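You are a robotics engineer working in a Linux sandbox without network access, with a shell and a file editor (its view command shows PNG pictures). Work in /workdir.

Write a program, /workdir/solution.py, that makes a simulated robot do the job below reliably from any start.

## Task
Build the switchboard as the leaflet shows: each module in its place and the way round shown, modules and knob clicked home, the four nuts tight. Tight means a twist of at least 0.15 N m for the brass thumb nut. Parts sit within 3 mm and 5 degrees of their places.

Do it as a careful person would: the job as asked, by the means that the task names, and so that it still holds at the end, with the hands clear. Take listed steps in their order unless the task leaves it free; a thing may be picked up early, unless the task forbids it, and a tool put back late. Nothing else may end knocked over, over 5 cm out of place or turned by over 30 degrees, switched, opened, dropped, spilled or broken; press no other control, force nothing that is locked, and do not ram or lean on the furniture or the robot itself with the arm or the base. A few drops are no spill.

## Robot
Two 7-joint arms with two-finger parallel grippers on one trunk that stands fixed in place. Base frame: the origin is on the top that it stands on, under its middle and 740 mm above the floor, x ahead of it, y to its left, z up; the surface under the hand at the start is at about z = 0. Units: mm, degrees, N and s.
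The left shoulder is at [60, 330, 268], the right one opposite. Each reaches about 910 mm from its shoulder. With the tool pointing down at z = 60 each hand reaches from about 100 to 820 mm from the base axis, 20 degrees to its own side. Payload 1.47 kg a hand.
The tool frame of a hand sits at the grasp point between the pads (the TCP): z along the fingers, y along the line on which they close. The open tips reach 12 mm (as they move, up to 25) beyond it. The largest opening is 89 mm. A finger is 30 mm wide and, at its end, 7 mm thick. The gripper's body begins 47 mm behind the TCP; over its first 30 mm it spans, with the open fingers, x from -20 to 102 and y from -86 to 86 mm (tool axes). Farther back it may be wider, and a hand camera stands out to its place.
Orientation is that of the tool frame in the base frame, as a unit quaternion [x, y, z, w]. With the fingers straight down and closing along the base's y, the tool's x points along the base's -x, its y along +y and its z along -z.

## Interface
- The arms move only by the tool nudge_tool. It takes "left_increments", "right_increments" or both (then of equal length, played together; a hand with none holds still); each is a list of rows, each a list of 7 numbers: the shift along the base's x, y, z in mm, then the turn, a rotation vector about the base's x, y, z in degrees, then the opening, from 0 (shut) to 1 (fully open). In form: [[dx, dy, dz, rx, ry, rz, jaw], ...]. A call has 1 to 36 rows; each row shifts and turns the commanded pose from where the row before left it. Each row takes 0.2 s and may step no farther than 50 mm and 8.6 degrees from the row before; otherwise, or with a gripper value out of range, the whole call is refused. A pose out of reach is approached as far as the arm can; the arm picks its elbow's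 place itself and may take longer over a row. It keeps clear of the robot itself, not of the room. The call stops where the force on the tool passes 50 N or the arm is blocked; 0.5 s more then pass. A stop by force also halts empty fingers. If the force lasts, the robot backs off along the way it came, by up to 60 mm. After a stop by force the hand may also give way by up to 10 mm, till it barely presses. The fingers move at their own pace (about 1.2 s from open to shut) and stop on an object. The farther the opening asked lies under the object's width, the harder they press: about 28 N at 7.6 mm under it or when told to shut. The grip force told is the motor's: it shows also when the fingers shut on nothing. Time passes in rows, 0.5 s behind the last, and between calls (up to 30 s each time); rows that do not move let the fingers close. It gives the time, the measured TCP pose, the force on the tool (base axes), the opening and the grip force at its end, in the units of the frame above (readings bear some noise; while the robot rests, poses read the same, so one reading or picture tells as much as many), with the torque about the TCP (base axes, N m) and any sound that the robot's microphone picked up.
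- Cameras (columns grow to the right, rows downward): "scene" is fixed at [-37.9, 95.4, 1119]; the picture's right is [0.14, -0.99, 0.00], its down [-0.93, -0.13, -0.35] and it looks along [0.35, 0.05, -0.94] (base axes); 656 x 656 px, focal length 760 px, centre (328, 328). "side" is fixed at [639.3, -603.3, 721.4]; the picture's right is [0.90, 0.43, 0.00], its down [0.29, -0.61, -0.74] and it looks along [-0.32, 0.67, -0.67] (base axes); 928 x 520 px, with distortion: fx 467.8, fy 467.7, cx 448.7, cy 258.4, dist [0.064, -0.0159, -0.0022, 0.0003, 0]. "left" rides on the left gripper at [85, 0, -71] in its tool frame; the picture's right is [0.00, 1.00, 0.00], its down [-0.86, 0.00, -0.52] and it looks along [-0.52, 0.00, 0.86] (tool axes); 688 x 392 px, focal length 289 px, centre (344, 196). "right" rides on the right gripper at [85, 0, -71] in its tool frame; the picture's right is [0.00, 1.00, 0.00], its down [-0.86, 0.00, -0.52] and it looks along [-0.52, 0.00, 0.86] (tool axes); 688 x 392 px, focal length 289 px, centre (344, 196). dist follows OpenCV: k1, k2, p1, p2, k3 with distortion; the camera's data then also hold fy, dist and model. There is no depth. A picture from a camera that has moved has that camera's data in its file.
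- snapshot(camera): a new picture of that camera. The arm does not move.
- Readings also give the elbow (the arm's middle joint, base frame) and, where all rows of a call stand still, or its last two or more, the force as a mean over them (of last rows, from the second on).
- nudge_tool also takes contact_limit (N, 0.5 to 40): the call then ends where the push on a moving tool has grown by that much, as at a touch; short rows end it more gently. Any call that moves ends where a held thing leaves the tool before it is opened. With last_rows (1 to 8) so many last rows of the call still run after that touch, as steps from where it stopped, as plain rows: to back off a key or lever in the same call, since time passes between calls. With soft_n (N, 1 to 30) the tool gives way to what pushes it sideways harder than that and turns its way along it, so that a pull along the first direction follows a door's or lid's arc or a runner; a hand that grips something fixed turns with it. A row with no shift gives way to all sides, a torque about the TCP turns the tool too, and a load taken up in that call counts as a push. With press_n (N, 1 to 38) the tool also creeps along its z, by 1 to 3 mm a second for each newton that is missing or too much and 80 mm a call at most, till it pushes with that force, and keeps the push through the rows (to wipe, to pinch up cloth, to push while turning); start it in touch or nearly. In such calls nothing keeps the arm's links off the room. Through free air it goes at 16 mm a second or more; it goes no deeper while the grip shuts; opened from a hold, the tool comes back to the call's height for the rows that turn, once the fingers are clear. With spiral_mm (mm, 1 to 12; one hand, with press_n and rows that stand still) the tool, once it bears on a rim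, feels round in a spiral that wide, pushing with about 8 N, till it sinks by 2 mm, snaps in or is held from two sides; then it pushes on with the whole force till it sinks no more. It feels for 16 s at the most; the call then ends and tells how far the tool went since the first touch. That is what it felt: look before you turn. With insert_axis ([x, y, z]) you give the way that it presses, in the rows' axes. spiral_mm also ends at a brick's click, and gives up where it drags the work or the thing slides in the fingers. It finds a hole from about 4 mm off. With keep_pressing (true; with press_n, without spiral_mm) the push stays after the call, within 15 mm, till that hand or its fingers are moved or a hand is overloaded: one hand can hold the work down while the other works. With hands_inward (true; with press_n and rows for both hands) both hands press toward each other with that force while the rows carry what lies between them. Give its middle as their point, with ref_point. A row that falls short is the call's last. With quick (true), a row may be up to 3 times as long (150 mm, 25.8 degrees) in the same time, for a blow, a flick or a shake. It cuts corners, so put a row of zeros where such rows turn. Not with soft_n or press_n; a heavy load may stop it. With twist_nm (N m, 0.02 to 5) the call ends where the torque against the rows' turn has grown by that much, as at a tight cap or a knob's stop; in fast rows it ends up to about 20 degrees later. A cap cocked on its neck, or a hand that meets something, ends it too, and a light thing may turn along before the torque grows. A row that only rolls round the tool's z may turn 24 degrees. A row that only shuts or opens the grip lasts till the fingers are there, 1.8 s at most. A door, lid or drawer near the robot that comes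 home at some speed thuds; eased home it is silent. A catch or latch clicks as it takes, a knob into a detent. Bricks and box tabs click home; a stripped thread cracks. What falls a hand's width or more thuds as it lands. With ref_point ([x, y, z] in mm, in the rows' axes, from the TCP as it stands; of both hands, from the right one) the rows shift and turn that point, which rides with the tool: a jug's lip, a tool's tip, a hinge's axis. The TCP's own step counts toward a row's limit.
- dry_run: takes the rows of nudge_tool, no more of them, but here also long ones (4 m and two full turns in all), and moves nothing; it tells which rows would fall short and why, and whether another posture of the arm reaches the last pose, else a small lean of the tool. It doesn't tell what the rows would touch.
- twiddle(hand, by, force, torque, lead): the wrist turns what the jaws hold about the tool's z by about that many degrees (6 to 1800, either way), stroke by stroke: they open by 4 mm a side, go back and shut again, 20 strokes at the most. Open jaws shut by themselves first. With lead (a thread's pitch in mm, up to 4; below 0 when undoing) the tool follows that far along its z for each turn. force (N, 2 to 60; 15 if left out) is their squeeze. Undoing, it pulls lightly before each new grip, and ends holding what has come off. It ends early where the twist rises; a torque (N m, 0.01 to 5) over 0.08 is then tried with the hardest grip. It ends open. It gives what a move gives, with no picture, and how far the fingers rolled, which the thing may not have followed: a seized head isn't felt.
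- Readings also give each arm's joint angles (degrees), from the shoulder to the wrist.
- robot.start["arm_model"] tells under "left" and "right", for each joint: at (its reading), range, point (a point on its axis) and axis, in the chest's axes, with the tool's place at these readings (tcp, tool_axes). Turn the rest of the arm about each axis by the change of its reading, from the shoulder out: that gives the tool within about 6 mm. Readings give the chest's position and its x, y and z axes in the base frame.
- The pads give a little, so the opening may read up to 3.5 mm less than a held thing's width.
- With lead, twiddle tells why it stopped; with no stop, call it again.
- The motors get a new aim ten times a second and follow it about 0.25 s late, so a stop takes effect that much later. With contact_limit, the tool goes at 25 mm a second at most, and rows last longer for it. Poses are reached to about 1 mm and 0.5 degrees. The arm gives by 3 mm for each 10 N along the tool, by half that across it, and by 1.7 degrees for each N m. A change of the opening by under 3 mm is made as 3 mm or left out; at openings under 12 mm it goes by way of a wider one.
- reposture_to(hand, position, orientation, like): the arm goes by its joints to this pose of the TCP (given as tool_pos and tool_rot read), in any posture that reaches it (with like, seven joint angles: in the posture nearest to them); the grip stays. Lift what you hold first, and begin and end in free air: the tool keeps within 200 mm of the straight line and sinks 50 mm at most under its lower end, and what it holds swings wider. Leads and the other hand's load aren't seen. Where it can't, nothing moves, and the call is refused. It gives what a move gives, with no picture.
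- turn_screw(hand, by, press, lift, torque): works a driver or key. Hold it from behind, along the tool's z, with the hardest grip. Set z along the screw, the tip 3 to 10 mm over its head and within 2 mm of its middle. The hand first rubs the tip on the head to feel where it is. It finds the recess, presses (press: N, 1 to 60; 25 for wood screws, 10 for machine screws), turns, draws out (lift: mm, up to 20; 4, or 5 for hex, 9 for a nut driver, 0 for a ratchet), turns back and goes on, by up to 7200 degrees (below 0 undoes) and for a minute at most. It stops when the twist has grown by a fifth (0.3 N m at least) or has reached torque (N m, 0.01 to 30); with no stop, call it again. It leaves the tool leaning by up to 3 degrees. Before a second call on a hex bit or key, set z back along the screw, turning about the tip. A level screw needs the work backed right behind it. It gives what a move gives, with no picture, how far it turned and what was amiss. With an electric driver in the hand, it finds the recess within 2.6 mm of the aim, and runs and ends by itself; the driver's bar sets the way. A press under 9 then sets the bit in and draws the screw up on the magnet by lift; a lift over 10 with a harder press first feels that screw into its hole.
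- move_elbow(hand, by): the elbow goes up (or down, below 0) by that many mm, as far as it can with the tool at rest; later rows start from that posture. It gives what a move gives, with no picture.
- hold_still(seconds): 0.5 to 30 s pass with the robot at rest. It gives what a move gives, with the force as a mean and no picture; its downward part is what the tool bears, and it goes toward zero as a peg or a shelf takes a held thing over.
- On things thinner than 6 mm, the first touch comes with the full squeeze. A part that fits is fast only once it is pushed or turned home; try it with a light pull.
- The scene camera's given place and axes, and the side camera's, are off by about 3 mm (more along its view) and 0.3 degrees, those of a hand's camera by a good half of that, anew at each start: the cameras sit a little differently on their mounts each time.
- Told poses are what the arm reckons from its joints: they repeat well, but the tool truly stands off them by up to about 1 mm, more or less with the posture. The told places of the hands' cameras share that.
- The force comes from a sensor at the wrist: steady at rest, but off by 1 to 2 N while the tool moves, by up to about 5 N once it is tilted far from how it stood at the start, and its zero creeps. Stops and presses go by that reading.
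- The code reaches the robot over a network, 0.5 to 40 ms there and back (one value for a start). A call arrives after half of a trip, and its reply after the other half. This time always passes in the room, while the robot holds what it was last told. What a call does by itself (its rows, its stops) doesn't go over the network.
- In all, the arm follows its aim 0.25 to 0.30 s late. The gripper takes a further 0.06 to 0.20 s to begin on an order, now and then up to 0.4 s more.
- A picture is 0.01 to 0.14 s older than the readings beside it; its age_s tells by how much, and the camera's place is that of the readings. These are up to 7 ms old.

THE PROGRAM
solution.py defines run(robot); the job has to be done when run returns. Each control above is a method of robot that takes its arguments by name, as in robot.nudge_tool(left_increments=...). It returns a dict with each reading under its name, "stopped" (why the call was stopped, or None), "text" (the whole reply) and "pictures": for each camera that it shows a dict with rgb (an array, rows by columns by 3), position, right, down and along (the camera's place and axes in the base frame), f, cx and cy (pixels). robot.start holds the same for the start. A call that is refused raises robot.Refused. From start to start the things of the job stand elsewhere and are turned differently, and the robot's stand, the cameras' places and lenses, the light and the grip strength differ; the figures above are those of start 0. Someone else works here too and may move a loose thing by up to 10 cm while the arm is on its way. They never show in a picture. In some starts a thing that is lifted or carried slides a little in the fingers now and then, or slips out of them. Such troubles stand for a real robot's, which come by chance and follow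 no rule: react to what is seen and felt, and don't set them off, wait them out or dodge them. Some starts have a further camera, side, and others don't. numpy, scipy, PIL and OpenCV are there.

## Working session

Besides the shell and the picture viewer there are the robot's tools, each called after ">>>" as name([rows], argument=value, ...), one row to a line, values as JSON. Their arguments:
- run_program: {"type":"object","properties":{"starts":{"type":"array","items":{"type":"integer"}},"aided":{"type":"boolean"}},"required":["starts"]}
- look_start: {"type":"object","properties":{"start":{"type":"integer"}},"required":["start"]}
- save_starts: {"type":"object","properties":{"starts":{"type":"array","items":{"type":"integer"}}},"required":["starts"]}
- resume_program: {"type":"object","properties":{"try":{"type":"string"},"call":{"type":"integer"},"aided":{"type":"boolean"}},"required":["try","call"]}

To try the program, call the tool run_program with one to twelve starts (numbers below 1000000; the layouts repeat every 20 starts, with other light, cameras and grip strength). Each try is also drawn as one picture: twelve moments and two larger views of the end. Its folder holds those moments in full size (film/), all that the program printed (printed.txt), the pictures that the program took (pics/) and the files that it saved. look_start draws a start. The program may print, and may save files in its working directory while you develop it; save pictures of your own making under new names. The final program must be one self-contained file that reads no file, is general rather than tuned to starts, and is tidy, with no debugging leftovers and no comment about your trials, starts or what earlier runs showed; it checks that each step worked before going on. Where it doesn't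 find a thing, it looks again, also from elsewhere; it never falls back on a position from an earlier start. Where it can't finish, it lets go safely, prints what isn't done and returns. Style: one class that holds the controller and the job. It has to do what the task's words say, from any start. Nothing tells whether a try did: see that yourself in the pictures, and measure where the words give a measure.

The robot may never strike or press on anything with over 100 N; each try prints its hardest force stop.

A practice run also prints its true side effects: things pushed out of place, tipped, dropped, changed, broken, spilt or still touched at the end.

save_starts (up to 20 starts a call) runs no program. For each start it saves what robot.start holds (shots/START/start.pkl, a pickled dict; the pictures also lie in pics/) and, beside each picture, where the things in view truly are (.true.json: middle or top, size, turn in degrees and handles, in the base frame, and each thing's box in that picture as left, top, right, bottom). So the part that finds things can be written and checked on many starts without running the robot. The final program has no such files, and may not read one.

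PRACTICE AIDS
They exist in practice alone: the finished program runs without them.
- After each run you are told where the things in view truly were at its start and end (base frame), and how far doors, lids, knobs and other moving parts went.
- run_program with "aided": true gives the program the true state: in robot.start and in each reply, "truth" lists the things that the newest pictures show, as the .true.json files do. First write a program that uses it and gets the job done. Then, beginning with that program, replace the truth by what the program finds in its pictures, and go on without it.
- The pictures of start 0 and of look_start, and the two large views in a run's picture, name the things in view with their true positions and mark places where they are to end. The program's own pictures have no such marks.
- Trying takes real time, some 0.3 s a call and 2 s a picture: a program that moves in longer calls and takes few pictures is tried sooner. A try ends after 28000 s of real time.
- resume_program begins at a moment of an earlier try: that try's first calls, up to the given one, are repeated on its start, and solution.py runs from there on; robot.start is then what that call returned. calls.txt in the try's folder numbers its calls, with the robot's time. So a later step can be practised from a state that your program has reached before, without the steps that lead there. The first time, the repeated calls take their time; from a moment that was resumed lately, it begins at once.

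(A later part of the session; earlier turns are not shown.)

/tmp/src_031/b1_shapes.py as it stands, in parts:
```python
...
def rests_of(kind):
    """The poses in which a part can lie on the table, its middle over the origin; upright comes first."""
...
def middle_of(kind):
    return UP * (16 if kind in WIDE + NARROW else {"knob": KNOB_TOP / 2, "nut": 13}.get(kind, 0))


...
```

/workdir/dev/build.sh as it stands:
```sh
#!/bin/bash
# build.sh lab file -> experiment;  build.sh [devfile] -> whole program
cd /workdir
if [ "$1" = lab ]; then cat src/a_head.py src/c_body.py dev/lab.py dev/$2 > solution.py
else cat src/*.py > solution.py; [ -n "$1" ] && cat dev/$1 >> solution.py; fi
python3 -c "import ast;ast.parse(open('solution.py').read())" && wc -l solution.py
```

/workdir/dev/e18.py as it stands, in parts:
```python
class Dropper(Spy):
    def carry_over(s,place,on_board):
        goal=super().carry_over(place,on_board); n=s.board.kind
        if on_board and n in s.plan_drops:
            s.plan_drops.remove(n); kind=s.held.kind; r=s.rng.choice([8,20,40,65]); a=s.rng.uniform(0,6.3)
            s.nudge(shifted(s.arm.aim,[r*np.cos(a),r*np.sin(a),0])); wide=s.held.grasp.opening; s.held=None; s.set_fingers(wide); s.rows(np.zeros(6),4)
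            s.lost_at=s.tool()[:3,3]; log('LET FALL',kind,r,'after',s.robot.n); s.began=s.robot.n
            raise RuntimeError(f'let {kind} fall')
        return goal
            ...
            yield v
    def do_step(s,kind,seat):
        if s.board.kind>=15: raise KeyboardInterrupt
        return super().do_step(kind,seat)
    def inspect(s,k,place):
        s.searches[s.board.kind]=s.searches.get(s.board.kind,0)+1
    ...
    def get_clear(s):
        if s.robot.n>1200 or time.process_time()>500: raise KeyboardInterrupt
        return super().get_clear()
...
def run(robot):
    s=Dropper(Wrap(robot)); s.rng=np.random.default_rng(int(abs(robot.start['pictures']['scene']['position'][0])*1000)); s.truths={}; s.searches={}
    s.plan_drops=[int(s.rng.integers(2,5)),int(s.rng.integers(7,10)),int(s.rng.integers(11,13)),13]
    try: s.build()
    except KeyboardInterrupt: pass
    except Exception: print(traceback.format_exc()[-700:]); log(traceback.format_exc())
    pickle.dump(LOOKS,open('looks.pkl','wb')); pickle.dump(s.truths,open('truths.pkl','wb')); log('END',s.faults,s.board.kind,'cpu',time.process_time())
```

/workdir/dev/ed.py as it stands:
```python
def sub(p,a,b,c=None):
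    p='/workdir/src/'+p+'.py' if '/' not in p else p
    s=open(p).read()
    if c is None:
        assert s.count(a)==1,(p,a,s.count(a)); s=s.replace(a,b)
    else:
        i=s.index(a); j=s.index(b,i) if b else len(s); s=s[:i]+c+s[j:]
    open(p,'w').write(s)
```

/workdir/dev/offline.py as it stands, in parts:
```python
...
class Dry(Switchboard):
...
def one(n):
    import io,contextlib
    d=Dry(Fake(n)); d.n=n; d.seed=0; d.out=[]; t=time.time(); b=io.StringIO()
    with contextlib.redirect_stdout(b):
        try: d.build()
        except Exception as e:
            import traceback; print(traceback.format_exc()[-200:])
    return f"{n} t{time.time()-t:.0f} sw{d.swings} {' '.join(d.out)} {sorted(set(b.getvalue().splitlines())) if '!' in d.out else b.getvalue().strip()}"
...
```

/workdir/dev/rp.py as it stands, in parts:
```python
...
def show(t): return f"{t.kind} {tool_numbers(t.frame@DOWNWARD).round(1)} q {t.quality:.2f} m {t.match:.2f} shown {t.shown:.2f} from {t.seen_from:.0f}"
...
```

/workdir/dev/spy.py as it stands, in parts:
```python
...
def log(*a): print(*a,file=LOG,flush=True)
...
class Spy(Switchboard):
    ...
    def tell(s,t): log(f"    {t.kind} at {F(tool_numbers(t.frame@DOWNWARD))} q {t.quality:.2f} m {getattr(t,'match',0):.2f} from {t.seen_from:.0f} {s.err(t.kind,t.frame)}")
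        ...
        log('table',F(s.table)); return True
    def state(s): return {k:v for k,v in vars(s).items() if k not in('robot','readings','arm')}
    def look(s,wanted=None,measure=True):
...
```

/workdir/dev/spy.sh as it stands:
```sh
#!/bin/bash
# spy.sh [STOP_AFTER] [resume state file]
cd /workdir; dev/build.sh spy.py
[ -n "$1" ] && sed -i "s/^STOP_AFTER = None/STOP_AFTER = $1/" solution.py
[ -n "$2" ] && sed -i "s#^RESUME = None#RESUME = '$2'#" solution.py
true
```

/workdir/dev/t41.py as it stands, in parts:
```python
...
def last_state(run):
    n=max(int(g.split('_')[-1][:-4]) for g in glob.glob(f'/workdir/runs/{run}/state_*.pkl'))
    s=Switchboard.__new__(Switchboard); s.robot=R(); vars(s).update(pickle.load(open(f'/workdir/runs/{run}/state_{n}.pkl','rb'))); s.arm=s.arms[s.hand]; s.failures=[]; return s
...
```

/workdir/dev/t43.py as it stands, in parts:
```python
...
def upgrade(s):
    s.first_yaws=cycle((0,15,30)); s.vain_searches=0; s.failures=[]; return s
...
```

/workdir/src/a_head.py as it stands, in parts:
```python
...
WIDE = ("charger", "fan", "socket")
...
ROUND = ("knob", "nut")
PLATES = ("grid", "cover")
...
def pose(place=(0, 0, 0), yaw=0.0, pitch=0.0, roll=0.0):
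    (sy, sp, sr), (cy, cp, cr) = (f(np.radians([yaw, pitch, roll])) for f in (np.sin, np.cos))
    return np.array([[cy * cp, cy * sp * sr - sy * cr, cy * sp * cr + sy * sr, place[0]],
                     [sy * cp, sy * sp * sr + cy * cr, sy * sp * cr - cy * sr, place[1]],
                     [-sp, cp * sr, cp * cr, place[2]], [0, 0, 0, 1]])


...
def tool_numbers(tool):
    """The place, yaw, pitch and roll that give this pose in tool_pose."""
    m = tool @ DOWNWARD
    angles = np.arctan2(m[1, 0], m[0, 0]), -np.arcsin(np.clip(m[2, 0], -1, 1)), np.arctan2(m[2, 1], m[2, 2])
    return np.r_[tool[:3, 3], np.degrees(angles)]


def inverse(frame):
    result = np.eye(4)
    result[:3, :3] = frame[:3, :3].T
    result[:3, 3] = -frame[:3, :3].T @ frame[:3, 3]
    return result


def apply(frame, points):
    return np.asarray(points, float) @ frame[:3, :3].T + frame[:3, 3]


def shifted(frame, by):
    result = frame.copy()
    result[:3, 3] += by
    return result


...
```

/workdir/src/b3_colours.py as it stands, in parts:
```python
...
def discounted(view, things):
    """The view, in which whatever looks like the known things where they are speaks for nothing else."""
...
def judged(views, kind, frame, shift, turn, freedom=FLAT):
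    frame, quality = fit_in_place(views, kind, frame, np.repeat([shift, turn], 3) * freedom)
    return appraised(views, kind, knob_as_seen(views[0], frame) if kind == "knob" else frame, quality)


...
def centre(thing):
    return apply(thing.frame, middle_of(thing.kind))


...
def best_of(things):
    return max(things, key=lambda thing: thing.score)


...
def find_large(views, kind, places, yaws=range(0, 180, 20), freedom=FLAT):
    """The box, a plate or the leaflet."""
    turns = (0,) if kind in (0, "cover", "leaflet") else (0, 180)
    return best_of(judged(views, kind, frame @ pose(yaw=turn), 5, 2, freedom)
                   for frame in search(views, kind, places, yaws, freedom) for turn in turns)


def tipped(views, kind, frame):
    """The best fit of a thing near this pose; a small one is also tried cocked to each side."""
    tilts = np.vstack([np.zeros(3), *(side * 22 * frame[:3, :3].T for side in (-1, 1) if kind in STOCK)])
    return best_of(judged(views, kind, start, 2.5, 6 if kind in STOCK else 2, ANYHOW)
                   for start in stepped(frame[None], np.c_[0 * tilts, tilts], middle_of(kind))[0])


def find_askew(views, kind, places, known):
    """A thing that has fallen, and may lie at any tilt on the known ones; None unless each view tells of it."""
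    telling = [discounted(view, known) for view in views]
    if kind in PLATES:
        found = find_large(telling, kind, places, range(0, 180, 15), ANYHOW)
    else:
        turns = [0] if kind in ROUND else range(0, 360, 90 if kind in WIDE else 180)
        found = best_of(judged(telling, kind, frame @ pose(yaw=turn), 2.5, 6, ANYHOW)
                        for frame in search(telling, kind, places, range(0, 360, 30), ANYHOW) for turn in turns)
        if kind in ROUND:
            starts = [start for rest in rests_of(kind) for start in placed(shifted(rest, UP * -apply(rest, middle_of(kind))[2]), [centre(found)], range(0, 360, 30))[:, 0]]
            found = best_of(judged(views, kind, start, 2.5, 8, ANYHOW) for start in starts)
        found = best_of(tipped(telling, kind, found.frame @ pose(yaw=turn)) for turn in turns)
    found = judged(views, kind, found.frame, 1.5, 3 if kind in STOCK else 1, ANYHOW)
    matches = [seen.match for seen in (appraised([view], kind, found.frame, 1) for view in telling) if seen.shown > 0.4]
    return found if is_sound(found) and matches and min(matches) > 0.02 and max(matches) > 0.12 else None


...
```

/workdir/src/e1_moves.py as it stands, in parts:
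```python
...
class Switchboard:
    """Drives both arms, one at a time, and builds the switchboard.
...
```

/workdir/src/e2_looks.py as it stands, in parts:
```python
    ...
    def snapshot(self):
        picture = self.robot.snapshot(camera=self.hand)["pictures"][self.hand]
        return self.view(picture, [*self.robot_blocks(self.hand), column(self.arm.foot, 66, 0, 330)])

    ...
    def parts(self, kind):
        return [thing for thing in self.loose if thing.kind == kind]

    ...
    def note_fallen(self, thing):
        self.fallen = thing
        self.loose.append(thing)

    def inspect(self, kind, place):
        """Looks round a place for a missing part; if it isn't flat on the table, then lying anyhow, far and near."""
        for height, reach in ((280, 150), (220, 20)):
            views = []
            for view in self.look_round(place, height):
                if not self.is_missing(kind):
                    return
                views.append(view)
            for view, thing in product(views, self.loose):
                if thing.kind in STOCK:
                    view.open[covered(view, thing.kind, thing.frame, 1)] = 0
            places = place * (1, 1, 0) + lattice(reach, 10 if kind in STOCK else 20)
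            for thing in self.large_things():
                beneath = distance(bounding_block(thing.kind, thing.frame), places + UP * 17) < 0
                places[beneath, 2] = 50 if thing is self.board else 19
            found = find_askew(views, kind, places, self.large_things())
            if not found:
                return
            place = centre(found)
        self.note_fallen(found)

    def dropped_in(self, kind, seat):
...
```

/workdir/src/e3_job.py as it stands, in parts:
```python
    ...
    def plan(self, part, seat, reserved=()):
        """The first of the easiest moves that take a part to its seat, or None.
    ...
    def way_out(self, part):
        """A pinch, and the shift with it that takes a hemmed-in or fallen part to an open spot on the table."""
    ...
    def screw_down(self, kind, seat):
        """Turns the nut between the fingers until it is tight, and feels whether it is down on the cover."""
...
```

```bash
cd /workdir/dev; python - <<'EOF'
from ed import *
sub('b3_colours',"def find_askew(","    found = judged(views, kind, found.frame, 1.5",'''def tumbled(views, kind, middle):
    """The best fit of a round thing with its middle near this point, from all the ways in which it can lie."""
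    starts = (pose(yaw=yaw) @ rest for rest, yaw in product(rests_of(kind), range(0, 360, 30)))
    return best_of(judged(views, kind, shifted(start, middle - apply(start, middle_of(kind))), 2.5, 8, ANYHOW) for start in starts)


def find_askew(views, kind, places, known):
    """A thing that has fallen, and may lie at any tilt on the known ones; None unless each view tells of it."""
    telling = [discounted(view, known) for view in views]
    if kind in PLATES:
        found = find_large(telling, kind, places, range(0, 180, 15), ANYHOW)
    else:
        turns = [0] if kind in ROUND else range(0, 360, 90 if kind in WIDE else 180)
        found = best_of(judged(telling, kind, frame @ pose(yaw=turn), 2.5, 6, ANYHOW)
                        for frame in search(telling, kind, places, range(0, 360, 30), ANYHOW) for turn in turns)
        found = tumbled(views, kind, centre(found)) if kind in ROUND else best_of(
            tipped(telling, kind, found.frame @ pose(yaw=turn)) for turn in turns)
''')
EOF
./build.sh; KIND=knob OMP_NUM_THREADS=1 timeout 570 python t44.py 031 45 46 48 49 51 52 2>&1 | cut -c1-190
cat > t45.py <<'EOF'
import t43,sys; from t43 import *; from t41 import last_state
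for a in t43.A:
    s=upgrade(last_state('031_start'+a)); kind,*place=s.to_do[0]; print('==',a,kind)
    for p in s.parts(kind):
        t=time.time(); print(' ',show(p),'fallen' if p is s.fallen else '', 'in board',apply(inverse(s.board.frame),centre(p)).round())
        m=s.plan(p,pose(place)); print('   plan',m and (m.stage,m.hand,round(m.whole_cost,1)),round(time.time()-t))
        if not m:
            try: h,pi,sh=s.way_out(p); print('   pinch',h,tool_numbers(pi.tool).round(),pi.opening,round(pi.cost,1),sh.round(),round(time.time()-t))
            except RuntimeError as e: print('  ',e)
EOF
OMP_NUM_THREADS=1 python t45.py 48 51 52 56
```

```text
1960 solution.py
45@735 knob  | err [-2, -1, 1] tilt 97/90 z 59.0 q 0.56 m 0.95 t5
45@739 knob  | err [-3, -1, 0] tilt 89/90 z 59.0 q 0.61 m 0.91 | err [-3, 0, 1] tilt 94/90 z 59.0 q 0.47 m 0.88 t7
45@748 knob  | err [-1, 0, 6] tilt 88/90 z 59.0 q 0.38 m 0.93 | err [-2, -1, 1] tilt 96/90 z 59.0 q 0.50 m 0.91 t5
45@757 knob  NONE t3
45@761 knob  NONE t3
45@765 knob  NONE t4
45@769 knob  | err [-15, 146, 6] tilt 92/90 z 59.0 q 0.33 m 0.88 t4
46@735 knob  | err [25, -73, 9] tilt 9/180 z 54.0 q 0.28 m 0.79 t5
46@739 knob  | err [-1, 3, -1] tilt 174/180 z 54.0 q 0.60 m 0.89 | err [0, 1, 0] tilt 176/180 z 54.0 q 0.60 m 0.89 t10
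48@893 knob  | err [-1, 2, 2] tilt 87/87 z 59.0 q 0.52 m 0.96 | err [0, 2, 2] tilt 86/87 z 59.0 q 0.49 m 0.93 t8
48@930 knob  | err [0, 1, 2] tilt 91/90 z 59.0 q 0.59 m 0.93 | err [0, 1, 1] tilt 90/90 z 59.0 q 0.57 m 0.93 t6
48@955 knob  | err [-1, 3, -3] tilt 59/125 z 14.0 q 0.34 m 0.91 | err [-1, 2, -1] tilt 79/125 z 14.0 q 0.36 m 0.93 t10
48@963 knob  | err [78, -46, 48] tilt 109/125 z 14.0 q 0.30 m 0.74 t6
48@967 knob  NONE t6
49@688 knob  | err [5, -5, 2] tilt 13/87 z 59.0 q 0.27 m 0.88 | err [2, -2, -3] tilt 87/87 z 59.0 q 0.40 m 0.91 t9
49@697 knob  | err [4, -4, -4] tilt 6/87 z 59.0 q 0.36 m 0.93 | err [1, -1, 1] tilt 86/87 z 59.0 q 0.56 m 0.93 t6
51@715 knob  NONE t4
51@719 knob  | err [2, 0, 0] tilt 96/87 z 13.0 q 0.61 m 0.90 | err [1, 0, -2] tilt 102/87 z 13.0 q 0.56 m 0.83 t8
51@733 knob  | err [2, 0, 1] tilt 96/87 z 13.0 q 0.58 m 0.89 | err [2, 0, 0] tilt 96/87 z 13.0 q 0.54 m 0.89 t9
52@893 knob  | err [1, -1, -2] tilt 88/87 z 59.0 q 0.61 m 0.96 | err [1, 0, -2] tilt 87/87 z 59.0 q 0.57 m 0.93 t5
== 48 knob
  knob [170.1  44.9   6.1  91.4 -13.1  28. ] q 0.31 m 0.89 shown 1.00 from 224 fallen in board [-31. -97.  13.]
   plan None 1
   pinch right [ 163.   38.   33. -150.   -0.    0.] 38 2.2 [  6. -83.   1.] 6
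== 51 knob
  knob [235.4 194.7   5.9  78.8 -31.3   6.6] q 0.29 m 0.82 shown 1.00 from 223 fallen in board [-17.  94.  13.]
   plan None 0
   pinch right [224. 194.  33. 165.  -0.   0.] 38 2.7 [244. -99.   1.] 5
== 52 cover
  cover [ 200.4 -220.3   14.3  128.8    4.8    1.6] q 0.95 m 0.96 shown 0.70 from 209 fallen in board [400. 148.  14.]
   plan ('put', 'left', np.float64(2.7)) 0
== 56 rocker
  rocker [ 176.   222.2    9.  -134.4  -83.7    0. ] q 0.73 m 0.84 shown 1.00 from 282  in board [ 22. 134.  11.]
   plan None 0
   pinch left [191. 229.  30. 135. -15.   0.] 42 1.1 [133. 141.   0.] 3
```

```bash
cd /workdir/dev; python - <<'EOF'
from ed import *
sub('e2_looks',"""            place = centre(found)
        self.note_fallen(found)""","""            place = centre(found)
        if found.quality > 0.34:
            self.note_fallen(found)""")
EOF
./build.sh; OMP_NUM_THREADS=1 timeout 570 python offline.py 2>&1 | sed -E 's/ [a-z]{3}[LR]1\.[0-4]//g; s/ [a-z]{3}[LR]~2\.[0-7]/ ~/g' | cut -c1-200
```

```text
1961 solution.py
0 t31 sw82 [43/-27] ~ [43/-27] ~ [43/-27] BOXl0.0 griL1.7 ~ breL~2.9 breL1.6 rocR1.6 ~ ~ rocL~2.8 rocL1.6 ~ rocL~3.5 ~ nutL1.7 The switchboard is built.
1 t49 sw83 [94/45] rocL~3.3 [94/45] rocL~4.5 [94/45] BOXl0.0 griL1.8 lamL~5.8 lamL~3.0 breL~3.6 breL1.5 ~ ~ ~ ~ rocL~4.1 ~ The switchboard is built.
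2 t21 sw86 [58/-18] ~ [58/-18] ~ [58/-18] BOXl0.1 griL1.8 socL1.7 socL1.7 lamL~3.3 ~ ~ ~ ~ ~ ~ ~ rocL1.6 rocL~3.6 ~ The switchboard is built.
3 t17 sw81 [56/27] ~ [56/27] BOXr0.0 ~ ~ ~ ~ ~ ~ ~ rocL~3.9 ~ covR~3.2 nutR1.8 The switchboard is built.
4 t13 sw79 [33/18] BOXr0.0 ~ ~ breL~3.4 ~ ~ ~ ~ ~ ~ ~ covR1.8 The switchboard is built.
5 t16 sw82 [58/-27] rocL~3.3 [58/-27] knoL~2.9 [58/-27] BOXl0.0 griL1.6 fanL1.6 ~ breL~4.7 ~ rocL1.5 ~ ~ rocL~2.8 rocL1.6 ~ rocL~3.2 ~ knoL1.5 nutL1.7 The switchboard is built.
6 t18 sw83 [97/-9] ~ [97/-9] ~ [97/-9] BOXl0.0 griL1.6 lamL~3.6 ~ breL~2.9 breL1.7 ~ ~ ~ rocL~3.7 ~ rocL~4.5 ~ nutL1.8 The switchboard is built.
7 t12 sw83 [75/-9] ~ [75/-9] BOXr0.0 griL~4.0 griL2.2 socL1.8 socL1.6 ~ ~ ~ ~ ~ ~ rocR~3.4 rocR~3.7 ~ nutL1.8 The switchboard is built.
8 t25 sw88 [86/36] rocL~4.9 [86/36] ~ [86/36] BOXl0.0 griL1.9 ~ lamL~3.7 ~ ~ ~ rocL~2.8 ~ rocL~3.4 ~ rocL~4.2 rocL~3.0 rocL1.6 The switchboard is built.
9 t12 sw74 [8/27] BOXr0.0 ~ breL~3.2 ~ ~ ~ ~ rocL~3.5 rocL~3.4 ~ nutL1.6 The switchboard is built.
10 t17 sw88 [80/-36] ~ [80/-36] ~ [80/-36] BOXr0.0 griL1.8 ~ socL1.9 ~ ~ ~ ~ rocL~3.4 ~ rocR~3.5 rocR~3.6 ~ nutL1.5 The switchboard is built.
11 t17 sw81 [24/-18] ~ [24/-18] BOXl0.0 griL1.8 chaL1.5 socL1.6 lamR~2.8 breL~3.7 ~ ~ ~ rocL~3.2 ~ rocL~4.0 rocL~2.9 rocL1.6 LIFT rocker [613. -40.] 0.1 rocR~3.6 ~ nutL1.8 The switchboard is built.
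12 t26 sw81 [72/45] rocL~3.3 [72/45] ~ [72/45] BOXl0.0 griL1.8 ~ breL~2.8 breL1.6 rocL1.7 ~ ~ rocL~3.0 rocL1.5 rocL~3.2 ~ rocL~3.2 ~ knoL1.6 The switchboard is built.
13 t12 sw82 [51/-18] ~ [51/-18] BOXr0.0 griL2.2 socL~2.9 socL1.6 ~ breL~3.3 ~ ~ ~ ~ rocL~2.8 rocL1.6 rocL~4.0 rocL~2.9 rocL1.5 nutL1.6 nutL1.8 The switchboard is built.
14 t13 sw86 [56/-27] ~ [56/-27] BOXl0.0 griL1.6 ~ breL~4.0 ~ breL1.5 ~ rocL~2.8 ~ rocL~2.8 rocL1.6 ~ rocL~3.3 ~ nutL1.7 The switchboard is built.
15 t15 sw77 [107/-36] ~ [107/-36] ~ [107/-36] BOXr0.0 griL1.6 ~ ~ breL1.6 ~ ~ ~ rocR~3.9 ~ The switchboard is built.
16 t21 sw80 [25/-27] ~ [25/-27] BOXl0.0 griL2.0 socL1.7 socL1.6 ~ breL~4.3 ~ ~ ~ ~ rocL~3.8 ~ rocL1.6 rocL~4.0 rocL~2.8 nutL1.6 nutL1.7 The switchboard is built.
17 t23 sw82 [43/-27] ~ [43/-27] BOXr0.0 griL2.0 breL~2.9 breL1.6 ~ ~ ~ rocL~3.0 rocL1.6 rocL~3.4 rocL~3.7 ~ The switchboard is built.
18 t20 sw87 [72/-27] ~ [72/-27] ~ [72/-27] ~ [72/-27] BOXr0.0 griL2.1 socL1.7 socL1.7 ~ ~ ~ ~ rocL~2.8 ~ rocL~3.9 rocL~2.9 rocL1.6 rocL~3.8 ~ rocL1.6 nutL1.8 The switchboard is built.
19 t19 sw86 [68/-27] rocR~4.7 [68/-27] BOXr0.0 fanL1.6 ~ ~ ~ ~ ~ rocR1.6 rocR~3.2 rocR1.6 rocR~3.2 ~ rocR~3.4 ~ covR~4.1 covR2.1 The switchboard is built.
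```

```bash
cd /workdir/dev; OMP_NUM_THREADS=1 timeout 570 python drops.py 6 2>&1 | cut -c1-200
```

```text
120 trials

dragged 22 slow 5
```

```bash
cd /workdir; cp -r src /tmp/src_032; cat > solution.py <<'EOF'
def run(robot):
    for _ in range(25):
        robot.snapshot(camera="left")
EOF
```

```text
(no output)
```

>>> run_program(starts=[0], aided=true)

```text
start 0: the program ran to its end; ended at 1 s after 25 calls; force stops 0; side effects: none; picture: runs/032_start0/film.png
truly, at the start (base frame, mm): wooden back box middle [269.0, 241.0, 33.0], turned -86.0 degrees; module grid middle [284.0, 526.0, 17.0], turned -95.0 degrees; cover plate middle [245.0, -85.0, 17.0], turned -109.0 degrees; rocker switch module middle [437.0, 503.0, 11.0], turned 84.0 degrees; five-pin socket module middle [426.0, 401.0, 14.0], turned 101.0 degrees; trip breaker module middle [431.0, 566.0, 11.0], turned -67.0 degrees; rocker switch module middle [499.0, 390.0, 11.0], turned 60.0 degrees; five-pin socket module middle [511.0, 509.0, 14.0], turned -101.0 degrees; rocker switch module middle [428.0, 643.0, 11.0], turned -146.0 degrees; rocker switch module middle [461.0, 284.0, 11.0], turned -127.0 degrees; fan regulator module middle [590.0, -103.0, 19.0], turned -49.0 degrees; pilot lamp module middle [536.0, -204.0, 11.0], turned -99.0 degrees; rocker switch module middle [428.0, -121.0, 11.0], turned 82.0 degrees; charging socket module middle [419.0, -215.0, 14.0], turned 113.0 degrees; rocker switch module middle [536.0, -289.0, 11.0], turned -98.0 degrees; regulator knob middle [449.0, -4.0, 8.0], turned -150.0 degrees
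truly, at the end (base frame, mm): wooden back box middle [269.0, 241.0, 33.0], turned -86.0 degrees; module grid middle [284.0, 526.0, 17.0], turned -95.0 degrees; cover plate middle [245.0, -85.0, 17.0], turned -109.0 degrees; rocker switch module middle [437.0, 503.0, 11.0], turned 84.0 degrees; five-pin socket module middle [426.0, 401.0, 14.0], turned 101.0 degrees; trip breaker module middle [431.0, 566.0, 11.0], turned -67.0 degrees; rocker switch module middle [499.0, 390.0, 11.0], turned 60.0 degrees; five-pin socket module middle [511.0, 509.0, 14.0], turned -101.0 degrees; rocker switch module middle [428.0, 643.0, 11.0], turned -146.0 degrees; rocker switch module middle [461.0, 284.0, 11.0], turned -127.0 degrees; fan regulator module middle [590.0, -103.0, 19.0], turned -49.0 degrees; pilot lamp module middle [536.0, -204.0, 11.0], turned -99.0 degrees; rocker switch module middle [428.0, -121.0, 11.0], turned 82.0 degrees; charging socket module middle [419.0, -215.0, 14.0], turned 113.0 degrees; rocker switch module middle [536.0, -289.0, 11.0], turned -98.0 degrees; regulator knob middle [449.0, -4.0, 8.0], turned -150.0 degrees
```

>>> run_program(starts=[1], aided=true)

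```text
start 1: the program ran to its end; ended at 1 s after 25 calls; force stops 0; side effects: none; picture: runs/033_start1/film.png
truly, at the start (base frame, mm): wooden back box middle [263.0, 217.0, 33.0], turned -6.0 degrees; module grid middle [246.0, 484.0, 17.0], turned -101.0 degrees; cover plate middle [281.0, -107.0, 17.0], turned -76.0 degrees; rocker switch module middle [450.0, 287.0, 11.0], turned -73.0 degrees; five-pin socket module middle [486.0, 429.0, 14.0], turned -134.0 degrees; trip breaker module middle [501.0, 559.0, 11.0], turned 57.0 degrees; rocker switch module middle [420.0, 688.0, 11.0], turned 115.0 degrees; five-pin socket module middle [314.0, 750.0, 14.0], turned 133.0 degrees; rocker switch module middle [421.0, 599.0, 11.0], turned 159.0 degrees; rocker switch module middle [488.0, 214.0, 11.0], turned 169.0 degrees; fan regulator module middle [500.0, 21.0, 19.0], turned -71.0 degrees; pilot lamp module middle [497.0, 133.0, 11.0], turned 8.0 degrees; rocker switch module middle [547.0, -157.0, 11.0], turned -104.0 degrees; charging socket module middle [450.0, -202.0, 14.0], turned 164.0 degrees; rocker switch module middle [581.0, -16.0, 11.0], turned 42.0 degrees; regulator knob middle [473.0, 347.0, 8.0], turned 117.0 degrees
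truly, at the end (base frame, mm): wooden back box middle [263.0, 217.0, 33.0], turned -6.0 degrees; module grid middle [246.0, 484.0, 17.0], turned -101.0 degrees; cover plate middle [281.0, -107.0, 17.0], turned -76.0 degrees; rocker switch module middle [450.0, 287.0, 11.0], turned -73.0 degrees; five-pin socket module middle [486.0, 429.0, 14.0], turned -134.0 degrees; trip breaker module middle [501.0, 559.0, 11.0], turned 57.0 degrees; rocker switch module middle [420.0, 688.0, 11.0], turned 115.0 degrees; five-pin socket module middle [314.0, 750.0, 14.0], turned 133.0 degrees; rocker switch module middle [421.0, 599.0, 11.0], turned 159.0 degrees; rocker switch module middle [488.0, 214.0, 11.0], turned 169.0 degrees; fan regulator module middle [500.0, 21.0, 19.0], turned -71.0 degrees; pilot lamp module middle [497.0, 133.0, 11.0], turned 8.0 degrees; rocker switch module middle [547.0, -157.0, 11.0], turned -104.0 degrees; charging socket module middle [450.0, -202.0, 14.0], turned 164.0 degrees; rocker switch module middle [581.0, -16.0, 11.0], turned 42.0 degrees; regulator knob middle [473.0, 347.0, 8.0], turned 117.0 degrees
```

```bash
cd /workdir/runs; ls -ld --time-style=full-iso 032* 033*
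```

```text
drwxr-xr-x 4 agent agent 4096 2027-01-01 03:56:18.380469512 +0000 032_start0
drwxr-xr-x 4 agent agent 4096 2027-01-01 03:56:58.236470969 +0000 033_start1
```

```bash
cd /workdir/dev; python - <<'EOF'
from ed import *
sub('./e18.py',"""    def do_step(s,kind,seat):
        if s.board.kind>=15: raise KeyboardInterrupt
        return super().do_step(kind,seat)
""","""    def screw_down(s,kind,seat): log('REACHED THE NUT'); raise KeyboardInterrupt
    def lift_out(s,part):
        log('  LIFT OUT'); s.tell(part); return super().lift_out(part)
    def note_fallen(s,t):
        log('  NOTED'); s.tell(t); return super().note_fallen(t)
""")
sub('./e18.py',"int(s.rng.integers(11,13)),13]","int(s.rng.integers(11,13)),int(s.rng.choice([13,15]))]")
sub('./e18.py',"s.robot.n>1200 or time.process_time()>500","s.robot.n>1250 or time.process_time()>600")
sub('./e18.py',"r=s.rng.choice([8,20,40,65])","r=s.rng.choice([3,8,20,40,65])")
EOF
./spy.sh; cat e18.py >> ../solution.py; cd ..; python -c "
import ast,sys; ast.parse(open('solution.py').read())"; python -m pyflakes solution.py 2>&1 | head; grep -n "first_yaws\|vain_searches" solution.py | head
```

```text
2052 solution.py
python3.13: No module named pyflakes
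999:        self.doubts, self.vain_searches, self.failures, self.first_yaws = 0, 0, [], cycle((0, 15, 30))
1370:        first_yaw = next(self.first_yaws)
1452:        stations = product((200, 400, 600), np.linspace(right + 150, left - 150, 5), [0]) if self.vain_searches < 3 else ()
1459:        self.vain_searches += self.is_missing(kind)
```

```bash
cd /workdir/dev; python -W error::DeprecationWarning -c "
import pickle,itertools
try: pickle.dumps(itertools.cycle((1,2))); print('ok')
except Exception as e: print(repr(e))"; python - <<'EOF'
from ed import *
sub('./spy.py',"if k not in('robot','readings','arm')}","if k not in('robot','readings','arm','first_yaws')}")
EOF
./build.sh; cat > t46.py <<'EOF'
from offline import *
def lo(s,p):
    s.out.append('REAL LIFT'); s.want=25; f=p.frame; h,pi,sh=s.way_out(p); Switchboard.lift_out(s,p); p.frame=shifted(f,sh); s.loose.append(p)
Dry.lift_out=lo
print(one(11)[-260:])
EOF
OMP_NUM_THREADS=1 python t46.py; ./spy.sh; cat e18.py >> ../solution.py; sed -n '/^class Switchboard/,/def command/p' ../solution.py
```

```text
DeprecationWarning('Pickle, copy, and deepcopy support will be removed from itertools in Python 3.14.')
1961 solution.py
cL1.6 socL1.3 lamR~2.8 lamR1.0 breL~3.7 breL1.0 rocL~2.5 rocL1.0 rocL~2.6 rocL1.0 rocL~2.1 rocL1.0 rocL~3.2 rocL~2.2 rocL1.0 rocL~4.0 rocL~2.9 rocL1.6 REAL LIFT rocR~3.5 rocR~2.3 rocR1.0 knoR1.0 covR1.0 nutL1.1 nutL1.2 nutL1.0 nutL1.8 The switchboard is built.
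2052 solution.py
class Switchboard:
    """Drives both arms, one at a time, and builds the switchboard.

    A step that goes wrong raises RuntimeError; the hand is then freed and the step is begun anew.
    """

    def __init__(self, robot):
        self.robot, self.readings = robot, robot.start
        self.arms = {hand: arm_model(robot.start, hand) for hand in HANDS}
        self.table = np.array([[np.inf] * 2, [-np.inf] * 2])
        for hand, arm in self.arms.items():
            self.hand, self.arm, picture = hand, arm, robot.start["pictures"][hand]
            arm.aim, arm.opening, arm.idle = self.tool(), FULL_OPENING, self.joints()
            arm.mount, arm.hue = np.eye(4), mat_colour(make_view(picture, np.eye(4)))
            self.measure_table(self.view(picture, []))
        self.board, self.leaflet, self.loose, self.stands = None, None, [], []
        self.held, self.fallen, self.lost_at = None, None, np.array([400.0, 0, 0])
        self.tare, self.snapped, self.level_board = np.zeros(3), False, None
        self.to_do, self.jolted, self.faults = list(STEPS), False, []
        self.doubts, self.vain_searches, self.failures, self.first_yaws = 0, 0, [], cycle((0, 15, 30))

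    # ------------------------------------------------------------ readings and plain moves

    def reading(self, name):
        return self.readings[f"{self.hand}_{name}"]

    def tool(self):
        frame = pose(self.reading("tool_pos"))
        frame[:3, :3] = Rotation.from_quat(self.reading("tool_rot")).as_matrix()
        return frame

    def joints(self):
        return np.array(self.reading("joint angles"))

    def force(self):
        return np.array(self.reading("contact_force")) - self.tare

    def command(self, control, **arguments):
```

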